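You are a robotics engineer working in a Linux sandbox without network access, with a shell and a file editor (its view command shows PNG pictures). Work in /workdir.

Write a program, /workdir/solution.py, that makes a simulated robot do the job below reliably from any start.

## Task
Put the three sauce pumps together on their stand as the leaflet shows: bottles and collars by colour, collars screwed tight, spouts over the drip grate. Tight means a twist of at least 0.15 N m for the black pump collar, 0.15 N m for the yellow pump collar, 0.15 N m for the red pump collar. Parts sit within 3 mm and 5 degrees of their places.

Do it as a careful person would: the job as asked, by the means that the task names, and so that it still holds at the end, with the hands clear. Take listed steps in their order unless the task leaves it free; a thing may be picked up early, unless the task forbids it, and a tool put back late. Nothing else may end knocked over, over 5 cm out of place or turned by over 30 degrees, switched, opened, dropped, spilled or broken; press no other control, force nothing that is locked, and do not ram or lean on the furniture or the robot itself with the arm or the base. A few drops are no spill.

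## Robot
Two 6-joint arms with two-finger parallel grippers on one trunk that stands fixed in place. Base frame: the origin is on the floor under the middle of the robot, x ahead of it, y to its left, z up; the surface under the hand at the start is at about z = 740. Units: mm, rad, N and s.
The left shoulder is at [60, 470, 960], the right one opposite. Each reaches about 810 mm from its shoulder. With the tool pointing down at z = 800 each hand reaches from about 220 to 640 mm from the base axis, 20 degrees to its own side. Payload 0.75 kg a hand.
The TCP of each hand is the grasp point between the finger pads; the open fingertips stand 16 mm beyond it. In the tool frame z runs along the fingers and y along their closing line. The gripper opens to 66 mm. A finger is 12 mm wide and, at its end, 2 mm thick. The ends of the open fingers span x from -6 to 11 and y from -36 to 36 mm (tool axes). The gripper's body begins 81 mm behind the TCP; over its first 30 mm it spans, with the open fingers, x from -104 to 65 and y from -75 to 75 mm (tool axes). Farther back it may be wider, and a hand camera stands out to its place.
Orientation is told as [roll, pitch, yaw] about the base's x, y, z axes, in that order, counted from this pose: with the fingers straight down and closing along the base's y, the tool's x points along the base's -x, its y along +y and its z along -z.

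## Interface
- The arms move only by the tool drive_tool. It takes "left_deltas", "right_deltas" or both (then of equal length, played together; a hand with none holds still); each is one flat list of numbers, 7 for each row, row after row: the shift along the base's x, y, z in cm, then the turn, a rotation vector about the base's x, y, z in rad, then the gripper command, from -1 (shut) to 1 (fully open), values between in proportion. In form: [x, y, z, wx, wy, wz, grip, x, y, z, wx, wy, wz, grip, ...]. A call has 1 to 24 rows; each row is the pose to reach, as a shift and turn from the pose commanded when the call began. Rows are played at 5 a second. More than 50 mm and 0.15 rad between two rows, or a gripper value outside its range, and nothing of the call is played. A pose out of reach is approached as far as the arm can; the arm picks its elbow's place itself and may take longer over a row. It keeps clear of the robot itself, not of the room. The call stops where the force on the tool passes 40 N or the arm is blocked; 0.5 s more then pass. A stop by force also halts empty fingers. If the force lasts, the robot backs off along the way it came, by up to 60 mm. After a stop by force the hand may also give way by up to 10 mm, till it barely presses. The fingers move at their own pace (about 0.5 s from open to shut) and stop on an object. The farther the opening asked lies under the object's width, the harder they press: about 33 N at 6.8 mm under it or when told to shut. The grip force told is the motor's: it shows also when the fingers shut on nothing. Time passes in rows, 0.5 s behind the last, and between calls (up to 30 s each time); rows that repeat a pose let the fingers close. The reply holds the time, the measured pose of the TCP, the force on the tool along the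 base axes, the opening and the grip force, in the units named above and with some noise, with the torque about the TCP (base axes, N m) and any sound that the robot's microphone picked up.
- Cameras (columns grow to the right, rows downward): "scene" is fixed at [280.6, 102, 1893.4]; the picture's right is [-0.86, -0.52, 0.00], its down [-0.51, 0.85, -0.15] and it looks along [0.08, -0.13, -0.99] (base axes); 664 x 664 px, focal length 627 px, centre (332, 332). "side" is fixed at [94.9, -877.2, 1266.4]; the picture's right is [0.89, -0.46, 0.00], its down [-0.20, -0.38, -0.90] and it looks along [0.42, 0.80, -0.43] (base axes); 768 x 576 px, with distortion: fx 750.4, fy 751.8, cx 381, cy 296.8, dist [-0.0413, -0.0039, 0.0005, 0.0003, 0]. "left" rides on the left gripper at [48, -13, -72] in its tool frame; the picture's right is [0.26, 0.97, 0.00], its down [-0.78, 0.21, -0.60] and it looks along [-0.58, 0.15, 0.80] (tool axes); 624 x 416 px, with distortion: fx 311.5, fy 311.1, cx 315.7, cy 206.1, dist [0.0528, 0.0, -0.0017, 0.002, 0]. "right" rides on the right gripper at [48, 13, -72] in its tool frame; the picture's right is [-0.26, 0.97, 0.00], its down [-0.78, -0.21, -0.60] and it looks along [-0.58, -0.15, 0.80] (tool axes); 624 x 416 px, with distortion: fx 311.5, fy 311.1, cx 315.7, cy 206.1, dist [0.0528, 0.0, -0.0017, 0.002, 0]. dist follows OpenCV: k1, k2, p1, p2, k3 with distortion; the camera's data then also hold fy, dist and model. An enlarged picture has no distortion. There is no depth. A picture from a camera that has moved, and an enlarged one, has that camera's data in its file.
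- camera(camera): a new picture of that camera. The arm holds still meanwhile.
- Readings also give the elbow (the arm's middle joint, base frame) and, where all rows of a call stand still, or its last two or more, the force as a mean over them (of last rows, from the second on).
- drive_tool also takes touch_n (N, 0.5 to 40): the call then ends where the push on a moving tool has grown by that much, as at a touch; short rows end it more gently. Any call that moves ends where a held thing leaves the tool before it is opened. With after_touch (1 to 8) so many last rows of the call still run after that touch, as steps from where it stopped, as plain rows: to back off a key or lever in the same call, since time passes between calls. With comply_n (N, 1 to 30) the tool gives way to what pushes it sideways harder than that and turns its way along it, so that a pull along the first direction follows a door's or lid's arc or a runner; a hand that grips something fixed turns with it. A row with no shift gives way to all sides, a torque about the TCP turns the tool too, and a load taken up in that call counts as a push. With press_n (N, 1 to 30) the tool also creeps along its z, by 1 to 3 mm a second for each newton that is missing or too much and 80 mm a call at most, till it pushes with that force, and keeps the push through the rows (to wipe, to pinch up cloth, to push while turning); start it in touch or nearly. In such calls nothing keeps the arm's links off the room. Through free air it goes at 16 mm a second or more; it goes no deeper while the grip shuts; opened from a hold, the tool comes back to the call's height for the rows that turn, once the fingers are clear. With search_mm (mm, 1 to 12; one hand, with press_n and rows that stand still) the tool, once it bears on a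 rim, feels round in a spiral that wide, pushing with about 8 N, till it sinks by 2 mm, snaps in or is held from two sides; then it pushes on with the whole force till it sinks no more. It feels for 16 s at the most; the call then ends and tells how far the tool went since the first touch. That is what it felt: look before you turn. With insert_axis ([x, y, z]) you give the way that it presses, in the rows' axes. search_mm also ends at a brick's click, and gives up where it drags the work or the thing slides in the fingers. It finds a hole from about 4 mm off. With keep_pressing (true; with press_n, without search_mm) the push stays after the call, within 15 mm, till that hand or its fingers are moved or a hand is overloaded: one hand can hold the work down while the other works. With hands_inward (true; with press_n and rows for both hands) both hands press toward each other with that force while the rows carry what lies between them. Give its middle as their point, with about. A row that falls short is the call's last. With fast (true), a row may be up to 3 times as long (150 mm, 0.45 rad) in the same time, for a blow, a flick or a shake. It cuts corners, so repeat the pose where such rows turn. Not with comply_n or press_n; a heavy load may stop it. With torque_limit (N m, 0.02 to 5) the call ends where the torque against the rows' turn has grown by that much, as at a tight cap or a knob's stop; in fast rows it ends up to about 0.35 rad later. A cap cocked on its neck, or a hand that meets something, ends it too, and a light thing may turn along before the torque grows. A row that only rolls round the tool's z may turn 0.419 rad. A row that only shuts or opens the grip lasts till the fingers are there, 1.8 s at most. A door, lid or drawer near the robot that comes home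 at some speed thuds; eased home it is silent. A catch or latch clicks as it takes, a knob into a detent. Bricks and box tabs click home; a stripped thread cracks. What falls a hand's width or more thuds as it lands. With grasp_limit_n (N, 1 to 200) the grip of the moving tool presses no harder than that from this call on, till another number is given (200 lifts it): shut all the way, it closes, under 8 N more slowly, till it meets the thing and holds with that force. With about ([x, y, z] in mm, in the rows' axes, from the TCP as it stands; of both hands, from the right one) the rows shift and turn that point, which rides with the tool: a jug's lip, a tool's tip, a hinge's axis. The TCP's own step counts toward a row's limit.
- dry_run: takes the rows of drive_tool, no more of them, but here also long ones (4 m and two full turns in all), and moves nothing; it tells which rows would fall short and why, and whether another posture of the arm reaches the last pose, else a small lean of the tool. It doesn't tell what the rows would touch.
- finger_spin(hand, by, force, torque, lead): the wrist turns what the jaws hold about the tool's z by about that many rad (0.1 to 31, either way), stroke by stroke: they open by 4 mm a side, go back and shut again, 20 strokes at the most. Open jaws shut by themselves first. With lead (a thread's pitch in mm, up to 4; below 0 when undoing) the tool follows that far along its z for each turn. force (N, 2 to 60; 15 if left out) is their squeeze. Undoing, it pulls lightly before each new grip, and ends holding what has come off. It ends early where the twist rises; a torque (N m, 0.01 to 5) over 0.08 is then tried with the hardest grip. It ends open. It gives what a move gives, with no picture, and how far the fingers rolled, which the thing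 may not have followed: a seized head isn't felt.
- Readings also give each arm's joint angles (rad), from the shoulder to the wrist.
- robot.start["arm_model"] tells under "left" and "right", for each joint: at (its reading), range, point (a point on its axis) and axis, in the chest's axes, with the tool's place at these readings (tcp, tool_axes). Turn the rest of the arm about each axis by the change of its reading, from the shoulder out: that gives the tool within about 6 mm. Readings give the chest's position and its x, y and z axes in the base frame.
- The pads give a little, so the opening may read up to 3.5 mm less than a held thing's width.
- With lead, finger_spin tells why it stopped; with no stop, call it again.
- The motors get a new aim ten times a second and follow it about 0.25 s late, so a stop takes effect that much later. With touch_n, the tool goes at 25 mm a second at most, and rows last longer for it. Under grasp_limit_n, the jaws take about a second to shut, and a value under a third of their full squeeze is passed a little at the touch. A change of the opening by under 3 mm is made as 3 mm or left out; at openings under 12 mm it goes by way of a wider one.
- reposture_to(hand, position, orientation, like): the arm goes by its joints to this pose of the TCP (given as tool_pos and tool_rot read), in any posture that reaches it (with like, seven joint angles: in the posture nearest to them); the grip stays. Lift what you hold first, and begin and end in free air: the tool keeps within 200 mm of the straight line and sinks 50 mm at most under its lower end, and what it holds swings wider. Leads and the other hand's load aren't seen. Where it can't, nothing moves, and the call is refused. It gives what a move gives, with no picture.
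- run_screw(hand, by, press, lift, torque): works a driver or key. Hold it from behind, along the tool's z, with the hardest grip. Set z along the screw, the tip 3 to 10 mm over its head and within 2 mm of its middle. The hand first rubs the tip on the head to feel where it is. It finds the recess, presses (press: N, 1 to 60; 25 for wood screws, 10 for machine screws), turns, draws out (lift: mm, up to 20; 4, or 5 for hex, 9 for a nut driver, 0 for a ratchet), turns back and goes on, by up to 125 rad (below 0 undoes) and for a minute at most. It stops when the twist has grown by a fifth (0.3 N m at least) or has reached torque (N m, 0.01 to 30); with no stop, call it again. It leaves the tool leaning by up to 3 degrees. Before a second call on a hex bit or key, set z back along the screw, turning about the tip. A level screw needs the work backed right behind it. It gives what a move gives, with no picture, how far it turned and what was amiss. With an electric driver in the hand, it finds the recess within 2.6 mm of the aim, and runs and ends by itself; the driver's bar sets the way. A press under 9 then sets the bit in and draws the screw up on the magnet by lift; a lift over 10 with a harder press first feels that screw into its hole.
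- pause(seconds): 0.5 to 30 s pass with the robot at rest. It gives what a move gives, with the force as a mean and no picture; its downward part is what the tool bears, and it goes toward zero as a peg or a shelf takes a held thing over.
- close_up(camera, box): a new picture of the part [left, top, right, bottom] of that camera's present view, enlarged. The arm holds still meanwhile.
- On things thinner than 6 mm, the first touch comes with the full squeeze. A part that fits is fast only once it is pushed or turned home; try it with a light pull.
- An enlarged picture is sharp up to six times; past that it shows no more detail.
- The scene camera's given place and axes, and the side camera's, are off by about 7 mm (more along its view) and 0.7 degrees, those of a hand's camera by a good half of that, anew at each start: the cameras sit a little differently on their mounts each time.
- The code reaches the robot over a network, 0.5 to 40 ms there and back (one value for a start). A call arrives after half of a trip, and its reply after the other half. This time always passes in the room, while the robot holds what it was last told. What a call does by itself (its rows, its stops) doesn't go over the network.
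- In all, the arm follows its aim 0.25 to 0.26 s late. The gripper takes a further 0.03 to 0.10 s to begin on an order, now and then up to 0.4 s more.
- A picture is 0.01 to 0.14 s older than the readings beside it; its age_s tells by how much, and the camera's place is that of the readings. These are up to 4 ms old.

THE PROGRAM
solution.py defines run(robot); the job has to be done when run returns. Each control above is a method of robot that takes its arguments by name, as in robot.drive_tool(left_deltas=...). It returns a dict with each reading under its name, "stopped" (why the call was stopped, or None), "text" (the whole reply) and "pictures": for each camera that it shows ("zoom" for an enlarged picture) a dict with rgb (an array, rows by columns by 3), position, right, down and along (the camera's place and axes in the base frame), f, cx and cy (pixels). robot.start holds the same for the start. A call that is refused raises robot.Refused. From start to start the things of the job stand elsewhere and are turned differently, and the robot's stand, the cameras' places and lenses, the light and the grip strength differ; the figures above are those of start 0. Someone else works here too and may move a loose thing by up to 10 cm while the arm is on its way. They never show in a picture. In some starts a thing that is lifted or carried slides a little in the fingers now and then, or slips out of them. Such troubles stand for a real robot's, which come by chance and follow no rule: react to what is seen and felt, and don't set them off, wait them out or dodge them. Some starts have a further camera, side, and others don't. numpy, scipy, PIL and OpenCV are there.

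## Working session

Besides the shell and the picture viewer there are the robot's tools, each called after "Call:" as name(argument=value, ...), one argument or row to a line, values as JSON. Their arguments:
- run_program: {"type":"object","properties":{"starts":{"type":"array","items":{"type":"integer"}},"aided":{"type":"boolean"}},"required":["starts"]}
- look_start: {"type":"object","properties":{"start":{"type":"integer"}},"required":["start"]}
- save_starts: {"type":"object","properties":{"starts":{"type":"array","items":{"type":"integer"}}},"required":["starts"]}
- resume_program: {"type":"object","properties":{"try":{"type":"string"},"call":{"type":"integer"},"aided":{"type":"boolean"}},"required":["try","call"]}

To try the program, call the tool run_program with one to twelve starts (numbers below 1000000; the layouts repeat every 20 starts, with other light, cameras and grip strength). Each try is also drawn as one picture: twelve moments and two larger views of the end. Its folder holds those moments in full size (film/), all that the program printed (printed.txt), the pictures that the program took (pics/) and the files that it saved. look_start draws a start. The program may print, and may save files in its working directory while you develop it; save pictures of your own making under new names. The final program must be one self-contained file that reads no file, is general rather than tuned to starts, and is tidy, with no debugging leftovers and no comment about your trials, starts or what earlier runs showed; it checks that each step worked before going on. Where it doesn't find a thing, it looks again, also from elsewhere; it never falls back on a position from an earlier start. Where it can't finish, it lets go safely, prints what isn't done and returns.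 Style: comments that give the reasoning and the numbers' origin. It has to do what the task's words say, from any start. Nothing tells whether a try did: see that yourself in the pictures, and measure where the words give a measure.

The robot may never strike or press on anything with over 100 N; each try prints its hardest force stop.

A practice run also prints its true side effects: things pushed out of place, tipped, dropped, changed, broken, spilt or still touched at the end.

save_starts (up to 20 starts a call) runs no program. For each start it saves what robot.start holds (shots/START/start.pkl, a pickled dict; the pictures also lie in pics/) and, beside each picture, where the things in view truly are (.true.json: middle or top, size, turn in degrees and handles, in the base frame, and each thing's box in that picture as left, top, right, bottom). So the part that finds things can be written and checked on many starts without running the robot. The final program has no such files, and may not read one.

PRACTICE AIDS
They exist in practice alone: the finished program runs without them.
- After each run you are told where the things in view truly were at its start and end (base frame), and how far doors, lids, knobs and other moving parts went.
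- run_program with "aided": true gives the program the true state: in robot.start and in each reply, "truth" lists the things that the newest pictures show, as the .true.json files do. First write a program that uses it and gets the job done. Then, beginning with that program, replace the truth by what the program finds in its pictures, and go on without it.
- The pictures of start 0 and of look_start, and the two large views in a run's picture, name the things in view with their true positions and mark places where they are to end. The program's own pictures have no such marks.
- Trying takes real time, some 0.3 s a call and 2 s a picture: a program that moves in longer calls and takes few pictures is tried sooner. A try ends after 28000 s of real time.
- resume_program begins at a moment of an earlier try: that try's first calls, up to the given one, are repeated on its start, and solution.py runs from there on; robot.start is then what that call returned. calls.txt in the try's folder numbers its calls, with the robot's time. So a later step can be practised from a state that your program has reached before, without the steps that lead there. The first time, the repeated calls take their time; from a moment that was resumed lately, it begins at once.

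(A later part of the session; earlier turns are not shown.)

```bash
cd /workdir; cat src/j_job.py
```

```text
# ---------------------------------------------------------------------------
# Screwing the collars, turning the spouts, and the job as a whole
# ---------------------------------------------------------------------------

ROLL = np.eye(6)[5]
TIGHT = 0.3  # N m as read: the 0.15 asked for, and as much again for the wrist's friction and the noise
SNUG = 0.2   # N m; a collar that still runs freely reads under 0.15
PATIENCE = 5000.0  # s; the job takes about 2000
STEPS = [(GUTTER, None), (GRATE, None), *itertools.product((BOTTLE, BARREL, SPRING, COLLAR, HEAD), POCKETS)]


def aligned(turn, lean):
    """Whether a head is within the 5 degrees allowed, less twice what its lean is measured to."""
    return np.hypot(turn, norm(lean)) < rad(4.25) and abs(turn) < rad(2.5)


def plumb(arm, point, roll, slant=0.0):
    """The posture that has the fingertips about a point, from straight above or pointed outward by so much."""
    R = rotation(np.cross(unit((point - arm.base) * [1, 1, 0]), Z) * slant) @ DOWN
    return np.r_[posture(arm.base, pose(point - R[:, 2] * TIP[2], R))[:5], roll]


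class Job(Fitter):
    def nearer_arm(self, point, opening):
        """The arm to turn something there; the other one makes room."""
        arm = min(self.arms.values(), key=lambda arm: norm((point - arm.base_at_stand)[:2]))
        arm.base, arm.opening = arm.base_at_stand, opening
        self.planner.park(self.planner.other(arm))
        return arm

    # -- the collars ---------------------------------------------------------

    def stroke(self, arm):
        """Roll the wrist through its range, following the thread down, and tell the greatest twist.
        Fingers that slip for long walk off the collar, so once the twist rises it goes by single rows,
        and by few of them; wrist, pads and bottle take up one such row with about 0.4 N m."""
        width, rising, twists = arm.width, False, [0.0]
        while arm.q[5] < 2.3 and twists[-1] <= TIGHT and max(twists[:-3], default=0) <= SNUG:
            step = 0.13 * (ROLL + np.linalg.solve(jacobian(arm.q), np.r_[Z * -PITCH / (2 * np.pi), 0, 0, 0]))
            if rising:
                arm.drive([arm.motors + arm.lag + 0.1 * ROLL] * 3)
            else:
                with contextlib.suppress(Trouble):
                    arm.drive(list(arm.motors + arm.lag + np.arange(1, 11)[:, None] * step), torque_limit=0.15)
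            twists.append(arm.reply[arm.hand + "_torque"][2])
            note("   turn", rising, round(arm.q[5], 2), twists[-1], arm.lag[5:], arm.width, bool(arm.reply["stopped"]))
            if arm.width < width - 2:
                raise Trouble("the fingers slipped off the collar")
            rising = bool(arm.reply["stopped"]) or twists[-1] > 0.16 or max(twists) > SNUG
        return max(twists)

    def screw(self, collar):
        """Screw a collar down that lies on its neck, looking at it before each stroke. One that lies
        cocked is levelled by fingers that close softly along its lean; then it drops onto the thread."""
        seat, hosts = self.world.seat(COLLAR, collar.pump), self.hosts(COLLAR, collar.pump)
        neck, twist, levellings = seat[:3, 3], 0.0, 0
        arm = self.nearer_arm(neck, 54)
        self.planner.travel(arm, plumb(arm, neck + Z * (THREAD + 27), -2.6))
        for _ in range(10):
            pictures = self.pictures_of(collar, [(arm, None)], hosts, neck, neck, 55)
            T, score = self.locate(collar, pictures, *[(guess, [1.2, 1.2, 3], 3.3) for guess in (collar.T, shifted(seat, Z * THREAD))])
            note("check", "collar", round(score, 2), gap(seat, T) * [1, 1, 1, 57, 57, 57])
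            if score < 0.25:
                if not collar.turned:
                    collar.lose()
                raise Trouble(f"the {collar.name} is not on its neck")
            collar.T, height, cocked = T, T[2, 3] - neck[2], angle(T[:3, 2], Z) > 0.13
            # A look from above tells the height to a few mm only; the turns that it took count too.
            if twist > TIGHT and height < (5.5 if collar.turned > 9 else 2.5):
                collar.T, collar.done = seat, True
                return
            levellings += cocked
            if levellings > 2 and not collar.turned:
                collar.loose_at(T)
                raise Trouble(f"the {collar.name} lies cocked on its neck")
            roll = -2.6 + cocked * ((heading(arm.tool[:3, 1]) - heading(T[:3, 2]) + arm.q[5] + 2.6) % np.pi)
            arm.roll(roll)
            arm.close_in(forward(arm.base, plumb(arm, neck + Z * (np.clip(height, 0, THREAD + 3) + 7), roll)), stride=3)
            arm.grip(0, grasp_limit_n=3 if cocked else 25 if twist > SNUG else 17)
            twist = self.stroke(arm) if not cocked and 34 < arm.width < 38.2 else 0.0
            collar.turned += (arm.q[5] - roll) * (arm.q[5] > roll + 0.1)
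            if arm.q[5] > 2.3 and twist <= SNUG:
                # Let go while it is tipped back, the bottle swings forward and throws the barrel to the front of its
                # play. Clamped at the back of it, the barrel would let the head lean by 6 degrees, not by 3.
                arm.wiggle(np.outer([3, 6, 6], self.world.stand.T[:3, 1]))
            arm.grip(54, grasp_limit_n=200)
            arm.rise(20)
            arm.make_sure()
        raise Trouble(f"the {collar.name} does not screw down")

    # -- the heads -----------------------------------------------------------

    def misalignment(self, head):
        """The turn that brings a spout over the grate (the short way, unless another head is in that), and
        the head's lean as a rotation vector. The scene camera finds the cap first, and then the spout on its
        round about it. The cap's face is 39 mm above the collar, in whose hole the stem has 0.6 mm of play."""
        seat = self.world.seat(HEAD, head.pump)
        self.planner.park(*self.arms.values())
        picture, sideways = self.scene.picture(apply(seat, Z * 53), 85), freedom([3, 3, 0.01], 0.0001)
        T = fit(CAP, seat, [picture], sideways)
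        T = max((T @ pose(R=rz(a)) for a in np.arange(0, 2 * np.pi, 0.01)), key=lambda each: picture.agreement(SPOUT, each, [(CAP, T)]))
        T = polish(HEAD.shape, T, [picture], freedom([1, 1, 0.1], [0.03, 0.03, 0.02]))
        score, by = picture.agreement(SPOUT, T, [(CAP, T)]), wrap(heading(seat[:3, 0]) - heading(T[:3, 0]))
        show("spout", [picture], [(HEAD.shape, T)])
        if score < 0.25:
            head.lose()
            raise Trouble(f"there is no head on the {head.pump} pump")
        head.T = seat @ pose(R=rz(-by))
        heads = [(part.shape, part.T) for part in self.world.parts if part.fitted and part.kind is HEAD and part is not head]
        collar = fit(COLLAR_FROM_ABOVE, self.world.seat(COLLAR, head.pump), [picture], sideways / 2, [(HEAD.shape, T), *heads])
        aside = np.cross(Z, (fit(CAP_FACE, seat, [picture], sideways) - collar)[:3, 3])
        lean = unit(aside) * max(norm(aside) - 0.6, 0) / 39
        note("check", "head", "spout", head.pump, round(score, 2), round(np.degrees(by), 1), round(np.degrees(norm(lean)), 1), np.degrees(lean @ seat[:3, :2]))
        if abs(by) > 0.5 and any(clearance([(head.shape, seat @ pose(R=rz(-a)))], heads, 3) < 3 for a in np.linspace(0, by, 25)[:-2]):
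            by -= np.sign(by) * 2 * np.pi
        return by, lean

    def aim_spout(self, head):
        """The head turns freely, so a light grip on its cap does, and the hand may slant a little where the arm
        would else be stretched. A head also leans as far as its play lets it. Set upright, it stays so about one
        time in three, and only till the stand is shaken; so that waits until all heads are in."""
        seat, hosts = self.world.seat(HEAD, head.pump), self.hosts(HEAD, head.pump)
        cap, pivot, all_in = apply(seat, Z * 48), apply(seat, Z * HEAD.mouth), all(self.world.fitted(HEAD, pump) for pump in POCKETS)
        for attempt in range(8):
            by, lean = self.misalignment(head)
            if aligned(by, lean * all_in):
                head.done = True
                return
            arm, by = self.nearer_arm(cap, 50), np.clip(by, -2.5, 2.5)
            slant = np.clip((norm((cap - arm.base)[:2]) - 540) / 200, 0, 0.17)
            roll = by / 2 + wrap(heading(forward(0, plumb(arm, cap, 0, slant))[:3, 1]) - heading(head.T[:3, 0]) - by / 2, np.pi)
            self.planner.travel(arm, plumb(arm, cap + Z * 22, roll, slant))
            T, score = self.locate(head, self.pictures_of(head, [(arm, None)], hosts, seat[:3, 3], cap, 70), (head.T, [1.2, 1.2, 3], 1.5))
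            high = (T - seat)[2, 3] * (score > 0.25)
            arm.close_in(forward(arm.base, plumb(arm, cap + Z * high, roll, slant)), stride=3)
            arm.grip(0, grasp_limit_n=6)
            note("  cap", round(score, 2), round(high, 1), arm.width, round(slant, 2), attempt)
            if 23 < arm.width < 28:
                arm.roll(arm.q[5] - by)
                head.T = turn_about(cap, rz(by)) @ head.T
                if all_in and abs(by) < 0.1:  # the closing fingers have taken out the lean along their line
                    back = -seat[:3, 0] * (lean @ seat[:3, 0]) * (0.85, 1.1, 0.6)[attempt % 3]
                    arm.pass_through([turn_about(pivot, rotation(back * share)) @ arm.tool for share in (1 / 3, 2 / 3, 1, 1)])
            arm.grip(50, grasp_limit_n=200)
            arm.rise(25)
        raise Trouble(f"the head of the {head.pump} pump does not stay upright with its spout over the grate")

    # -- the whole -----------------------------------------------------------

    def open_steps(self):
        parts = [(kind, pump, self.world and self.world.fitted(kind, pump)) for kind, pump in STEPS]
        return [(kind, pump) for kind, pump, part in parts if not (part and part.done)]

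    def advance(self, kind, pump):
        """Do what comes next for this place."""
        part, holder = self.world.fitted(kind, pump), next((arm for arm in self.arms.values() if arm.load), None)
        if holder and holder.load.kind is kind and not part:
            self.insert(holder, pump)
        elif holder:
            self.put_aside(holder)
        elif not part:
            if STEPS.index((kind, pump)) <= 2:  # the first bottle ends all drawing
                self.place_stand(final=kind is BOTTLE)
            self.fetch(kind, pump)
        elif kind is COLLAR:
            self.screw(part)
        else:
            self.aim_spout(part)

    def fit_part(self, kind, pump):
        for _ in range(10):
            if (kind, pump) not in self.open_steps():
                return
            self.advance(*self.open_steps()[0])
        raise Trouble(f"the {kind.name} cannot be brought to its place")

    def free_hands(self, keep):
        """After a mishap: let go of what is fixed or gone, and set a part down unless it is to be kept."""
        for arm in self.arms.values():
            arm.read(self.robot.pause(seconds=0.5))
            if arm.load and arm.width <= EMPTY:
                arm.load.T = arm.carried
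                arm.load.lose()
                arm.load = None
            if arm.load and arm.load.kind is STAND:
                self.let_go(arm)
            elif arm.load:
                self.lift(arm)
                if not keep:
                    self.put_aside(arm)
            elif arm.opening < 5:
                arm.grip(min(arm.width + 14, OPEN), grasp_limit_n=200)
                self.draw_back(arm)

    def persist(self, action, *arguments):
        """Try an action again after each mishap. What is held is first kept, then kept while stock
        is taken, and the third time set down to be taken anew."""
        for attempt in range(16):
            if max(arm.reply["t"] for arm in self.arms.values()) > PATIENCE:
                break
            try:
                if self.world:
                    self.planner.mishaps = attempt
                if self.world and attempt:
                    self.free_hands(keep=attempt % 3)
                    if attempt % 3 != 1 or not any(arm.load for arm in self.arms.values()):
                        self.survey()
                return action(*arguments)
            except Exception as error:
                print(f"{action.__name__}: {error}")
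                note("TROUBLE", action.__name__, error)
        raise Trouble("it went wrong time after time")

    def review(self):
        """A head may have been turned or shaken while its neighbour was handled."""
        for pump in POCKETS:
            if head := self.world.fitted(HEAD, pump):
                head.done = aligned(*self.misalignment(head))

    def do(self):
        for action in self.prepare, self.take_stock:
            self.persist(action)
            checkpoint(self, action.__name__)
        for _ in range(5):
            for kind, pump in self.open_steps():
                self.planner.detours = 0
                self.persist(self.fit_part, kind, pump)
                checkpoint(self, f"{kind.name}-{pump}")
            self.persist(self.review)
            if not self.open_steps():
                return

    def leave(self):
        for attempt in range(3):
                self.free_hands(keep=False)
                return self.planner.park(*self.arms.values())


def run(robot):
    job = Job(robot)
    try:
        job.do()
    except Trouble as trouble:
        print(f"Giving up: {trouble}.")
    job.leave()
    left = [kind.name + f" ({pump} pump)" * bool(pump) for kind, pump in job.open_steps()]
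    print("Not done: " + ", ".join(left) if left else "The three pumps are together on their stand.")
```

```bash
cd /workdir; cat src/h_handling.py
```

```text
# ---------------------------------------------------------------------------
# Finding, taking and setting down loose things
# ---------------------------------------------------------------------------

def note(*words):
    pass


def show(name, pictures, shapes):
    pass


def checkpoint(job, name, **extra):
    pass


SPIN_REACH = 580.0  # from the shoulder's axis; the kinematics give 595 mm for a hand straight over a neck
ELBOW_ROOM = Shape([lathe((-1, 90), (1, 90))])


def untwisted(kind, T, like):
    """A round thing's pose, with the turn about its axis taken from another."""
    return T if kind.symmetry else pose(T[:3, 3], frame(T[:3, 2], like[:3, 0]))


class Handler:
    def __init__(self, robot):
        self.robot = robot
        self.arms = {hand: Arm(robot, hand) for hand in SIDE}
        self.scene = SceneCamera(robot)
        self.world = self.planner = None

    def prepare(self):
        follow_together({arm: [parked(hand)] for hand, arm in self.arms.items()})
        calibration = Calibration(self.scene, self.arms)
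        calibration.run()
        self.world = World(self.scene, calibration.leaflet())
        self.planner = Planner(self.world, self.arms)
        follow_together({arm: [parked(hand)] for hand, arm in self.arms.items()})

    def take_stock(self):
        """Find everything. The leaflet leaves the hands' heights open by a few mm; the stand's block settles them."""
        self.survey()
        for arm in self.arms.values():
            self.look_at(self.world.stand, [arm])
            arm.base_at_stand = arm.base

    def survey(self):
        self.planner.park(*self.arms.values())
        self.world.survey(self.scene.tiles(*EVERYWHERE), [arm.load for arm in self.arms.values()])
        note("survey", " ".join(f"{t.name}:{'-' if t.T is None else round(float(t.score), 2)}" for t in self.world.things[1:] if not t.fitted))

    def look_around(self, thing):
        """Seek a thing that the scene camera does not show with the hands' cameras, field by field."""
        world, kind = self.world, thing.kind
        fields = [np.array([x, y, TABLE]) for x in (320, 520, 720) for y in range(-500, 600, 200)]
        for field in sorted(fields, key=lambda field: norm(field[:2] - thing.zone.mean(0))):
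            arm = self.arms["left" if field[1] > 0 else "right"]
            q, _ = self.planner.viewpoint(arm, field + block((-70, 70), (-70, 70), [10]), 280, 0.3)
            if q is not None:
                self.planner.travel(arm, q)
                views = [from_above([picture], field[:2] - 230, field[:2] + 230, scale) for picture in [arm.picture(field, 140)] for scale in (2.0, 1.0)]
                world.find(views, [thing], field[:2] + [[-110], [110]], [*kind.rests, *kind.odd_rests], 0.33)
                note("look around", field, thing.T is not None and (thing.middle, thing.score))
                if thing.T is not None:
                    thing.score = 0.0
                    return
        world.doubted.clear()
        raise Trouble(f"no {thing.name} is in sight")

    def in_the_way(self, looker, *but):
        """All that may hide something from this hand's camera, except its own fingers."""
        loads = [arm.load for arm in self.arms.values()]
        held = [(arm.load.shape, arm.carried) for arm in self.arms.values() if arm.load and arm.load not in but]
        return self.world.shapes(*loads, *but) + held + self.planner.other(looker).body()[:4]

    def registered(self, looker, hosts, mouth, point, half):
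        """A picture, moved along with the arm that took it so that the hosts are where it shows
        them; None if it does not show them. The cameras point up to a degree off; that turn is
        kept for the next picture from nearly the same posture."""
        picture = looker.picture(point, half)
        q, R = looker.aim
        moved = min(np.abs(looker.q - q).max() / 0.3, 1) ** 0.5
        picture.move(turn_about(mouth, R if moved < 1 else np.eye(3)))
        for host in hosts:
            shape, others, first = host.kind.landmark, self.in_the_way(looker, host), host is hosts[0]
            if first:
                T = fit(shape, host.T, [picture], freedom(0.5 + 2.5 * moved, 0.002 + 0.01 * moved), others)
            else:
                T = polish(shape, host.T, [picture], freedom([0.5, 0.5, 0.2], 0.0005), others, (1.0, 0.7, 0.5, 0.4))
            score, M = picture.agreement(shape, T, others), host.T @ inverse(T)
            note("  register", looker.hand, host.name, round(score, 2), apply(M, mouth) - mouth, rotvec(M[:3, :3]) * 57)
            if first and score < 0.25:
                show("unregistered", [picture], [(shape, T)])
                return None
            if score >= 0.25:
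                picture.move(M)
                looker.base = looker.base + apply(M, mouth) - mouth
        looker.base_at_stand = looker.base
        looker.aim = looker.q, picture.T[:3, :3] @ (looker.tool @ looker.mount)[:3, :3].T
        return picture

    def miss(self, thing):
        self.world.doubted.append((thing.kind, thing.middle))
        thing.lose()
        raise Trouble(f"the {thing.name} is not where it was seen")

    def look_at(self, thing, arms):
        """Find how a loose thing lies by close pictures from two sides, or three if these leave doubt
        (for the stand, which lies flat, one does), all taken by the hand that has the best first view."""
        world, planner, shape = self.world, self.planner, thing.kind.landmark
        middle, pictures, score = world.low_middle(thing), [], 0.0
        marks = apply(thing.T, shape.core[:12]) + middle - thing.middle
        # What lies on a fitted bottle or on the stand is measured against that.
        hosts = [host for host in (*[world.fitted(BOTTLE, pump) for pump in POCKETS], world.stand)
                 if host and host is not thing and clearance([(shape, thing.T)], [(host.shape, host.T)], 5, 0) < 5][:1]
        for slant in 0.55, 0.7, 0.2:
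            sights = [unit(middle - picture.eye) for picture in pictures]
            q, _, arm = min([(*planner.viewpoint(arm, marks, 130 + shape.radius, slant, unlike=sights, but=thing), arm) for arm in arms],
                            key=lambda view: view[1])
            if q is None:
                raise Trouble(f"no hand can get a close look at the {thing.name}")
            planner.travel(arm, q)
            registered = hosts and self.registered(arm, hosts, middle, middle, max(shape.radius + 25, 65))
            pictures.append(registered or arm.picture(middle, shape.radius + 25))
            arms, others = [arm], world.shapes(thing) + planner.other(arm).body()
            if thing is world.stand:
                score, T = matched(STAND, thing.T, pictures, freedom([4, 4, 3], [0.003, 0.003, 0.03]), others)
            elif len(pictures) > 1:
                score, T = world.identify(thing, pictures, others)
            if score > 0.33:
                break
        note("look", thing.name, arm.hand, len(pictures), round(score, 2), apply(T, shape.middle), T[:3, 2], gap(thing.T, T) * [1, 1, 1, 57, 57, 57])
        show("look", pictures, [(shape, T)])
        if score < 0.2:
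            self.miss(thing)
        # The hand's frame is tied to the scene camera's here, so that what lies around is where the hand
        # expects it. Of a difference in height, more than half comes from the depth in the close views.
        off, thing.score = world.tie(thing, T) if thing.score else (np.zeros(3), 0.0)
        note("  tie", off, round(thing.score, 2), arm.base - SHOULDER[arm.hand])
        if thing.score < 0.25 or norm(off) > 11:  # then all that is known is that it is not sunk into its support
            sunk = (world.rested(thing, T, T[:3, 3] + 1e6 * Z) - T)[2, 3]
            off, thing.score = Z * sunk * (0 < sunk < 10 and not hosts), 0.0
        own = np.clip(arm.base + off * [1, 1, 1 if thing is world.stand else 0.4] - SHOULDER[arm.hand], -9, 9) + SHOULDER[arm.hand] - arm.base
        arm.base, T = arm.base + own, shifted(T, own * [1, 1, 0] + off * Z)
        for picture in pictures:
            picture.move(pose(own))
        if thing is not world.stand:
            thing.T, thing.guesses = levelled(thing.kind, T), [T]
        return pictures

    def recheck(self, arm, thing, earlier):
        """A last look, from where the hand goes in: there it errs as it will at the grasp. The
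        earlier pictures, if they are this hand's, add the depth."""
        kind, earlier = thing.kind, [picture for picture in earlier if picture.hand == arm.hand]
        picture = arm.picture(thing.middle, kind.shape.radius + 18)
        others = self.world.shapes(thing) + self.planner.other(arm).body()
        spread = looseness(kind, thing.T, [2, 2, 1.5] if earlier else [4, 4, 2], 1.0)
        score, T = matched(kind, thing.T, [picture], spread, others)
        if kind in LONG:
            score = min(score, picture.agreement(kind.token, T, others))
        note("recheck", thing.name, round(score, 2), gap(thing.T, T) * [1, 1, 1, 57, 57, 57])
        show("recheck", [picture], [(kind.landmark, T)])
        if score < 0.18:
            self.miss(thing)
        T = polish(kind.landmark, T, [picture, *earlier], spread, others, doubt=1.0)
        note("  both", gap(thing.T, T) * [1, 1, 1, 57, 57, 57])
        thing.T = untwisted(kind, T, thing.T)

    def take(self, plan, pictures):
        arm, thing = plan.arm, plan.thing
        tool = thing.T @ plan.entry
        note("take", thing.name, arm.hand, "cost", round(plan.cost, 2), "tool", tool[:3, 3], tool[:3, 2], "grasp", plan.grasp[:3, 3], plan.opening, round(norm(gap(plan.entry, plan.grasp)[3:]), 2))
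        arm.opening = plan.opening
        self.planner.travel(arm, posture(arm.base, backed(tool, APPROACH)))
        self.recheck(arm, thing, pictures)
        tool = thing.T @ plan.entry
        arm.straight(backed(tool, 14), pace=0.4)
        left = arm.close_in(tool, TIP, tool[:3, 2], stride=3)
        note("  miss", round(left, 1), gap(arm.tool, tool))
        if left > 4:
            self.draw_back(arm)
            thing.lose()
            raise Trouble(f"the fingers are held back {left:.0f} mm before the {thing.name}")
        if left > 0.7:  # fingertips that bear on something would drag as they close
            arm.nudge(np.r_[-(arm.pressing @ tool[:3, 2] + 1) * tool[:3, 2], 0, 0, 0])
        arm.grip(0)
        note("  width", arm.width, "of", plan.width)
        thing.score = 0.0
        # The pads give by 1 to 3.5 mm.
        if not max(plan.width - 3.6, EMPTY) < arm.width < plan.width + 2.5:
            thing.lose()
            raise Trouble(f"the fingers shut to {arm.width} mm on the {thing.name}, not to {plan.width}")
        # Closing has drawn the thing into the middle between the fingers.
        off = inverse(tool) @ arm.tool
        arm.load, arm.grasp, arm.held = thing, plan.grasp @ shifted(off, -Y * off[1, 3]), arm.width

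    def lift(self, arm):
        """Straight up, till what the hand holds is clear of what it lay in."""
        around = self.world.shapes(arm.load)
        arm.lift(next((h for h in APPROACH + 10 * np.arange(10)
                       if clearance([(arm.load.shape, shifted(arm.carried, Z * h))], around, 6) >= 6), APPROACH))

    def let_go(self, arm, sweep=False):
        """Open as wide as there is room, so that no finger drags the thing along, and draw back. In a sweep
        the thing, loose between the fingers, is first pushed to both sides, and drops off a rim that it rests on."""
        thing, width = arm.load, arm.width
        arm.relax()
        thing.loose_at(arm.carried)
        arm.load = None
        if sweep:
            arm.grip(min(width + 6, OPEN), grasp_limit_n=200)
            arm.wiggle(np.outer([3, 6, 6, 3, 0, -3, -6, -6, -3, 0, 0], unit(arm.tool[:3, 1] * [1, 1, 0])))
        for opening in np.minimum(width + np.array([20, 15, 10]), OPEN):
            if all(self.planner.hand_fits(arm, backed(arm.tool, back), opening, self.world.shapes(thing)) for back in (0, 20, APPROACH)):
                break
        arm.grip(opening, grasp_limit_n=200)
        self.draw_back(arm)

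    def draw_back(self, arm):
        if path := arm.line(backed(arm.tool, APPROACH)) or arm.line(backed(arm.tool, 20)):
            arm.follow(path, pace=0.4)

    def set_down(self, arm, target):
        """It may roll or tip over once it is let go, so it is found anew."""
        part = arm.load
        self.planner.travel(arm, posture(arm.base, shifted(target, Z * APPROACH) @ arm.grasp))
        arm.straight(shifted(target, Z * 10) @ arm.grasp, pace=0.4)
        arm.close_in(shifted(target, Z * -4) @ arm.grasp, stride=3, touch=6)
        self.let_go(arm)
        part.lose()
        self.survey()

    def put_aside(self, arm):
        """Set the load down on the table: flat if the hand can, else as it is held."""
        part = arm.load
        part.T = arm.carried
        for rests in part.kind.rests[:part.kind.flat], [part.T[2, :3]]:
            stops, costs = self.planner.stops(part, rests)
            target = self.planner.best_target(arm, stops, APPROACH, costs)
            if target is not None:
                return self.set_down(arm, target)
        raise Trouble(f"the {part.name} cannot be set down as it is held")

    def regrasp(self, part, targets=None, lift=0, keep_out=(), pictures=None):
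        """Lay a part down elsewhere; or first, the one that is in the hand's way."""
        pictures = pictures or self.look_at(part, self.arms.values())
        plan = self.planner.plan_by_table(part, targets, lift, keep_out)
        if plan is None:
            other = self.planner.hindrance(part, keep_out)
            note("hindrance", other.name)
            pictures = self.look_at(other, self.arms.values())
            plan = self.planner.plan_by_table(other, None, 0, [*keep_out, (ELBOW_ROOM, pose(part.middle))])
        if plan is None:
            raise Trouble(f"the {part.name} is hemmed in")
        self.take(plan, pictures)
        self.lift(plan.arm)
        self.set_down(plan.arm, plan.target)
        self.planner.detours += targets is not None

    # -- the stand -----------------------------------------------------------

    def reach_to_necks(self, T):
        necks = apply(T, [(*at, 0) for at in POCKETS.values()])
        return np.min([norm((necks - arm.base)[:, :2], axis=1) for arm in self.arms.values()], 0).max()

    def corridor(self, T):
        start = self.world.stand.T
        return [(STAND.shape, nudged(start, gap(start, T) * share)) for share in np.linspace(0.2, 1, 5)]

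    def left_reaches(self, T, tilt):
        """Whether the hand on whose side the gutter and the grate lie reaches their place at this tilt or less."""
        grasps = GUTTER.grasps()[0]
        tools = T @ pose([0, GUTTER_Y, PLATE]) @ grasps[grasps[:, 2, 2] < -np.cos(tilt)]
        return workable(posture(self.arms["left"].base, tools), 0.12).any()

    def stand_place(self, final):
        """Where to draw the stand, and the parts that lie in its way; None if it can stay. In its final
        place each neck must come under a hand that points straight down, for only so can a collar be spun.
        Before that it matters more that the left hand can put the gutter in. The nearer, the less
        turned and the easier to reach, the better."""
        world, here, places = self.world, self.world.stand.T, []
        too_far, one_handed = (np.inf, 0) if final else (2.5, 6)
        options = [((too_far if self.reach_to_necks(here) > SPIN_REACH else 0) + one_handed * (not self.left_reaches(here, 0.55)), None, [])]
        if options[0][0] == 0:
            return None, []
        for dx, dy, turn in itertools.product(np.arange(0, -250, -10), np.arange(-150, 151, 10), np.arange(-0.3, 0.31, 0.1)):
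            T = nudged(here, [dx, dy, 0, 0, 0, turn])
            reach, overhang = self.reach_to_necks(T), -apply(inverse(world.front) @ T, STAND.shape.corners)[:, 0].min()
            cost = too_far + 0.5 if reach > SPIN_REACH - 8 else max(reach - 555, 0) / 25
            if cost < np.inf and overhang < 40:
                cost += np.hypot(dx, dy) / 100 + 3 * abs(turn) + max(overhang, 0) / 10 + (one_handed + 1) * (not self.left_reaches(T, 0.4))
                places.append((cost, T))
        # A part is to be passed at 12 mm; or if it is nearer already, at a little more than now.
        rooms = {part: 2 + clearance([(part.shape, part.T)], [(STAND.shape, here)], 10, 0)
                 for part in world.parts if part.T is not None and not part.fitted}
        for cost, T in sorted(places, key=lambda place: place[0]):
            if len(options) < 60 and clearance([(STAND.shape, shifted(T, Z))], world.shapes(world.stand, *world.parts), 8, 0) >= 8:
                blockers = [part for part, room in rooms.items() if clearance([(part.shape, part.T)], self.corridor(T), room, 0) < room]
                options.append((cost + 1.5 * len(blockers) + self.planner.whim(T[:2, 3] / 40), T, blockers))
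        cost, T, blockers = min(options, key=lambda option: option[0])
        if cost == np.inf:
            raise Trouble("there is no room for the stand within the hands' reach")
        return T, blockers

    def place_stand(self, final):
        for _ in range(12):
            T, blockers = self.stand_place(final)
            if T is None:
                return
            note("stand to", T[:3, 3], gap(self.world.stand.T, T), self.reach_to_necks(T), [b.name for b in blockers])
            if blockers:
                self.regrasp(blockers[self.planner.mishaps % len(blockers)], keep_out=self.corridor(T))
            else:
                self.draw_stand(T)
        raise Trouble("the stand does not come near enough")

    def draw_stand(self, T):
        """The stand is too heavy to lift, but slides when it is drawn by a wall between its pockets.
        A hand that has to lie flat to reach it may bring it only part of the way."""
        stand, shares = self.world.stand, np.array([1, 0.75, 0.5, 0.3])
        legs = np.array([nudged(stand.T, gap(stand.T, T) * share) for share in shares])
        plan = self.planner.plan(stand, legs, extra=2 * (shares < 1) + 2 * (1 - shares))
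        if plan is None:
            raise Trouble("no hand can draw the stand nearer")
        arm = plan.arm
        self.take(plan, self.look_at(stand, [arm]))
        goal = pose([*plan.target[:2, 3], arm.carried[2, 3]], plan.target[:3, :3]) @ arm.grasp
        arm.straight(goal, pace=0.3)
        for _ in range(3):  # the soft arm stays behind its command by what it takes to draw the stand
            if norm(gap(arm.tool, goal)[:2]) > 4:
                arm.nudge(gap(arm.tool, goal) * [1, 1, 0, 0, 0, 0.5], rows=3)
        note("  drawn", gap(arm.tool, goal))
        self.let_go(arm)
        stand.lose()
        self.survey()
        note("stand at", stand.T[:3, 3], heading(stand.T[:3, 0]), self.reach_to_necks(stand.T))
```

```bash
cd /workdir; cat src/d_arm.py
```

```text
# ---------------------------------------------------------------------------
# Moving an arm
# ---------------------------------------------------------------------------

OPEN, EMPTY = 66.0, 0.6  # the widest opening, and the most that fingers shut on nothing read
TRACE = []


class Arm:
    """One arm. Poses given to it and told by it are true ones: the calibration supplies the
    offsets between the motors' readings and the links, and the place of the hand's camera.
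    What error is left is put down to the shoulder's place, and corrected at each close look."""

    def __init__(self, robot, hand):
        self.robot, self.hand = robot, hand
        self.base = self.base_at_stand = SHOULDER[hand]
        self.offsets = np.zeros(6)
        self.read(robot.start)
        self.lag = np.zeros(6)  # command minus reading, joint by joint,
        self.sure = 0           # and for how many more calls that may be trusted
        self.way = np.zeros(6)  # the side to which each joint's play is taken up
        self.opening = OPEN     # the opening asked for
        self.load = None        # the thing in the fingers,
        self.grasp = None       # the tool's pose in its frame,
        self.held = 0.0         # and the opening read on it
        self.lens = Picture.of(robot.start["pictures"][hand], told_pose(robot.start["pictures"][hand]))
        self.told_mount = inverse(forward(self.base, self.motors)) @ self.lens.T
        self.mount = self.told_mount
        self.aim = np.zeros(6), np.eye(3)  # a posture, and the turn that its last picture needed

    def read(self, reply):
        """The tool's place is told more finely than the joints, so the two are merged."""
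        hand = self.hand
        q = np.array(reply[hand + "_joint angles"], float)[[0, 1, 3, 4, 5, 6]] * MIRROR[hand]
        told = pose(reply[hand + "_tool_pos"], Rotation.from_euler("xyz", reply[hand + "_tool_rot"]).as_matrix() @ DOWN)
        self.motors = self.motors_for(told, q)
        self.width = reply[hand + "_width"]
        self.reply = reply

    def motors_for(self, told, q):
        weight = np.r_[[10.0] * 3, [1000.0] * 3]  # one over the steps of 0.1 mm and 1 mrad
        A = np.vstack([jacobian(q) * weight[:, None], 300 * np.eye(6)])
        b = np.r_[gap(forward(SHOULDER[self.hand], q), told) * weight, np.zeros(6)]
        return q + np.linalg.lstsq(A, b, rcond=None)[0]

    @property
    def q(self):
        return self.motors + self.offsets

    @property
    def tool(self):
        return forward(self.base, self.q)

    @property
    def carried(self):
        return self.tool @ inverse(self.grasp)

    def body(self, q=None, opening=None):
        """The shapes and poses of the forearm, the gripper and its load."""
        forearm, tool = links(self.base, self.q if q is None else q)
        load = [(self.load.shape, tool @ inverse(self.grasp))] if self.load else []
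        return [(ARM_TUBE, forearm), *gripper(tool, self.width if opening is None else opening), *load]

    def play(self, q):
        """By how much the command leads a joint that has moved backward and forward, as measured
        with small steps in many postures. The shoulder's share grows with the reach that it bears,
        and the wrist sags with the lever of the hand's weight, which acts 110 mm behind the TCP."""
        reach, levers = norm(apply(forward(0, q), Z * -100)[:2]), jacobian(q, Z * -110)[2] * [0, 0, 0, 1, 1, 0]
        return ([[-3, -5 - 0.081 * reach, -12.5, -2.5, -4, -2.5], [3, 5.5 - 0.0195 * reach, 0, 2.5, 1.5, 3]] + 0.08 * levers) / 1000

    def commands(self, path):
        """The motor commands that take the links through these joint vectors. A row that taking
        up the play would make too long (50 mm, 0.15 rad) is split."""
        lag, before, out = self.lag, self.q, [self.motors + self.lag]
        for q in path:
            back, ahead = self.play(q)
            # A step of under 1.5 mrad does not call for all of the play to be taken up.
            share = np.clip(np.abs(q - before) / 0.0015, 0, 1) ** 2
            lag = lag + share * (np.where(q > before, ahead, back) - lag)
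            command, before = q - self.offsets + lag, q
            step = gap(forward(0, out[-1]), forward(0, command))
            out += list(np.linspace(out[-1], command, 2 + int(max(norm(step[:3]) / 47, norm(step[3:]) / 0.14)))[1:])
        return out[1:]

    def rows(self, commands):
        start = forward(0, self.motors + self.lag)
        steps = [gap(start, forward(0, q)) for q in commands]
        return [float(v) for step in steps for v in (*step[:3] / 10, *step[3:], np.clip(2 * self.opening / OPEN - 1, -1, 1))]

    def played(self, reply, last_command):
        """Book a call. Where it ended early, the command rests about where the arm does."""
        self.read(reply)
        if reply["stopped"] or "out of reach" in reply["text"] or np.abs(last_command - self.motors).max() > 0.15:
            self.lag, self.sure = np.zeros(6), 0
        else:
            self.lag, self.sure = last_command - self.motors, max(self.sure - 1, 0)

    def make_sure(self):
        """Rows count from the command, which no reading tells, and so their small errors add up.
        A move to a given pose fixes it. In free air only."""
        if not self.sure:
            command = self.motors + self.lag
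            told = forward(SHOULDER[self.hand], command)
            with contextlib.suppress(self.robot.Refused):
                reply = self.robot.reposture_to(hand=self.hand, position=told[:3, 3].tolist(),
                                                orientation=Rotation.from_matrix(told[:3, :3] @ DOWN).as_euler("xyz").tolist(),
                                                like=np.insert(self.motors * MIRROR[self.hand], 2, 0).tolist())
                self.sure = 30
                note("  resync", self.hand, np.subtract(reply[self.hand + "_tool_pos"], self.reply[self.hand + "_tool_pos"]), self.lag * 1000)
                self.played(reply, command)

    def drive(self, commands, opening=None, **options):
        """Play motor commands in calls of up to 24 rows."""
        self.opening = self.opening if opening is None else opening
        for first in range(0, len(commands), 24):
            part = commands[first:first + 24]
            reply = self.robot.drive_tool(**{self.hand + "_deltas": self.rows(part)}, **options)
            self.played(reply, part[-1])
            self.heed(reply)

    def heed(self, reply):
        if self.load and self.width < self.held - 2.5:
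            self.held = self.width
            raise Trouble(f"the {self.load.name} has slipped: the fingers are at {self.width} mm")
        if reply["stopped"] or "out of reach" in reply["text"]:
            raise Trouble(reply["stopped"] or f"the {self.hand} arm fell short")

    def spaced(self, corners, pace=1.0):
        """Joint vectors along these corners, spaced for rows: at most 38 mm and 0.11 rad, which
        leaves room under the limits for the play to be taken up, and with shorter steps at both
        ends so that the soft arm does not swing."""
        dense = [self.q]
        for q in corners:
            dense += list(np.linspace(dense[-1], q, 2 + int(np.abs(q - dense[-1]).max() / 0.1))[1:])
        tools = [forward(0, q) for q in dense]
        length = [0.0]
        for i in range(1, len(dense)):
            step = gap(tools[i - 1], tools[i])
            length.append(length[-1] + 1e-9 + max(norm(step[:3]) / 38, norm(step[3:]) / 0.11,
                                                  np.abs(dense[i] - dense[i - 1]).max() / 0.22) / pace)
        total = length[-1]
        if total < 0.4:
            return [dense[-1]]
        middle = np.linspace(0, total, 1 + int(np.ceil(total)))
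        at = np.r_[middle[1] * 0.35, middle[1:-1], total - middle[1] * 0.35, total]
        return list(np.column_stack([np.interp(at, length, column) for column in np.transpose(dense)]))

    def follow(self, corners, pace=1.0, opening=None, **options):
        path = [self.q, *self.spaced(corners, pace)]
        self.way = np.sign(path[-1] - path[-2]) * (np.abs(path[-1] - path[-2]) > 0.001)
        self.drive(self.commands(path[1:]), opening, **options)

    def line(self, T, start=None):
        """Joint vectors along the straight way to T; None where the arm cannot follow it."""
        q = self.q if start is None else start
        origin = forward(self.base, q)
        step = gap(origin, T)
        count = 1 + int(max(norm(step[:3]) / 15, norm(step[3:]) / 0.1))
        path = []
        for i in range(1, count + 1):
            before, q = q, posture_near(self.base, nudged(origin, step * i / count), q)
            if not workable(q, -0.03) or np.abs(q - before).max() > 0.6:
                return None
            path.append(q)
        return path

    def straight(self, T, pace=1.0, opening=None, **options):
        path = self.line(T)
        if path is None:
            raise Trouble(f"the {self.hand} arm cannot go straight to {np.round(T[:3, 3])}")
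        self.follow(path, pace, opening, **options)

    def nudge(self, step, rows=1):
        """Move the command by a small step, leaving the play as it is taken up."""
        command = self.motors + self.lag
        self.drive(self.reached(0, [nudged(forward(0, command), step * k / rows) for k in range(1, rows + 1)], command))

    def pass_through(self, tools):
        """Go through these poses near the present one, a row for each."""
        self.way = np.zeros(6)
        self.drive(self.commands(self.reached(self.base, tools, self.q)))

    def wiggle(self, shifts, turns=0.0):
        """Go through these small shifts, and turns about the vertical, from where the tool is."""
        self.pass_through([nudged(self.tool, np.r_[shift, Z * turn]) for shift, turn in zip(shifts, np.broadcast_to(turns, len(shifts)))])

    def reached(self, base, tools, like):
        path = posture_near(base, np.array(tools), like)
        if np.isnan(path).any():
            raise Trouble(f"the {self.hand} arm is at the end of its reach")
        return list(path)

    def relax(self):
        """Put the command in the middle of the play. The arm stays where it is; but at the play's
        edge it would press on, and would sag by a centimetre as soon as it was shaken."""
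        self.way = np.zeros(6)
        self.drive([self.motors + self.play(self.q).mean(0)])

    def rise(self, height):
        """Up by the shoulder alone, which the arm can do even at the end of its reach."""
        self.follow([self.q - np.eye(6)[1] * height / norm((self.tool[:3, 3] - self.base)[:2])], pace=0.4)

    def lift(self, height):
        if path := self.line(shifted(self.tool, Z * height)):
            self.follow(path, pace=0.4)
        else:
            self.rise(height)

    def roll(self, to):
        """Turn the last joint alone, for which a row may be 0.419 rad long."""
        command, by = self.motors + self.lag, to - self.q[5]
        self.drive([command + np.eye(6)[5] * a for a in np.linspace(0, by, 2 + int(abs(by) / 0.4))[1:]])

    @property
    def pressing(self):
        """How far (mm) the command leads the tool beyond the joints' play; each mm presses with about 2 N."""
        return jacobian(self.q)[:3] @ (self.lag - np.clip(self.lag, *self.play(self.q)))

    @property
    def borne(self):
        return self.reply[self.hand + "_wrist_force"][2]

    def inch(self, shift, point, way, stride):
        """A small step of a point of the tool: this shift, and a stride along the way. Turning
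        the shoulder or the elbow back jolts the tool, so the stride is varied to avoid that.
        A joint that must turn back has most of its play taken up first."""
        weight = np.r_[1, 1, 1, 100, 100, 100]
        J = jacobian(self.q, point) * weight[:, None]
        strides = stride * np.array([1, 1.3, 0.7, 1.6, 2])
        steps = (shift + np.outer(strides, np.r_[way, 0, 0, 0])) * weight @ np.linalg.solve(J.T @ J + 10 * np.eye(6), J.T).T
        turnings = (np.sign(steps) != self.way) & (np.abs(steps) * norm(J, axis=0) > 0.2)
        best = (turnings @ [0, 3, 1, 0, 0, 0]).argmin()
        step, turning, (back, ahead) = steps[best], turnings[best], self.play(self.q)
        change = step + turning * 0.85 * (np.where(step > 0, ahead, back) - self.lag)
        self.way = np.where(turning, np.sign(step), self.way)
        rows = 1 + int(norm(J @ change) / 12)
        self.drive(list(self.motors + self.lag + np.linspace(0, 1, rows + 1)[1:, None] * change))

    def close_in(self, T, point=(0, 0, 0), way=-Z, stride=2.5, touch=0.0):
        """Inch along a way till the tool is at T, steering a point of it onto the line that leads there.
        Each call is carried out to about 0.4 mm, anew every time, so only part of a miss is corrected.
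        It ends early where something holds the tool back, and tells how far was left to go. The play
        is uncertain by 4 mm, so that is heeded sooner in the last stretch (touch), where it is expected.
        Near its base the arm is stiff, and the force tells sooner; friction reads as up to 7 N of it."""
        limit = 7 + np.clip(self.pressing @ way, 0, 8)
        for step in range(60):
            miss = gap(self.tool @ pose(point), T @ pose(point))
            left = miss[:3] @ way
            TRACE.append(np.r_[-miss, self.q, self.lag, self.way, self.borne, self.pressing @ way])
            if left < 0.7 or self.pressing @ way > (3 if left < touch else limit) or (step and self.borne > 14):
                break
            aside, turn = miss[:3] - left * way, miss[3:] * np.clip(norm(miss[3:]) / 0.015, 0, 0.7)
            self.inch(np.r_[aside * np.clip(norm(aside) / 1.5, 0.5, 0.85), turn], point, way, min(left, stride))
        return left

    def grip(self, opening, **options):
        self.drive([self.motors + self.lag], opening, **options)

    def picture(self, centre=None, half=None):
        """The hand camera's whole view, or an enlargement that shows half (mm) about a point."""
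        self.lens.T = self.tool @ self.mount
        shot = self.robot.close_up(camera=self.hand, box=self.lens.box(centre, half))["pictures"]["zoom"]
        # The arm creeps a little between calls; the picture's own pose tells where it was.
        motors = self.motors_for(told_pose(shot) @ inverse(self.told_mount), self.motors)
        self.lag, self.motors = self.lag + self.motors - motors, motors
        picture = Picture.of(shot, self.tool @ self.mount, fingers(self.tool, self.width))
        picture.motors, picture.hand = motors, self.hand
        return picture


def follow_together(moves):
    """Both arms go through their joint vectors at once; moves maps each arm to its corners."""
    plans = {arm: arm.commands(arm.spaced(corners)) for arm, corners in moves.items()}
    count = max(map(len, plans.values())) + 1
    plans = {arm: plan + plan[-1:] * (count - len(plan)) for arm, plan in plans.items()}
    for first in range(0, count, 24):
        parts = {arm: plan[first:first + 24] for arm, plan in plans.items()}
        reply = next(iter(moves)).robot.drive_tool(**{arm.hand + "_deltas": arm.rows(part) for arm, part in parts.items()})
        for arm, part in parts.items():
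            arm.played(reply, part[-1])
        for arm in parts:
            arm.heed(reply)


def parked(hand):
    """Folded and turned outward, where the arm hides nothing on the table from the scene camera."""
    return np.array([1.3 * SIDE[hand], -0.4, 1.95, 0.0, 1.59, 0.0])
```

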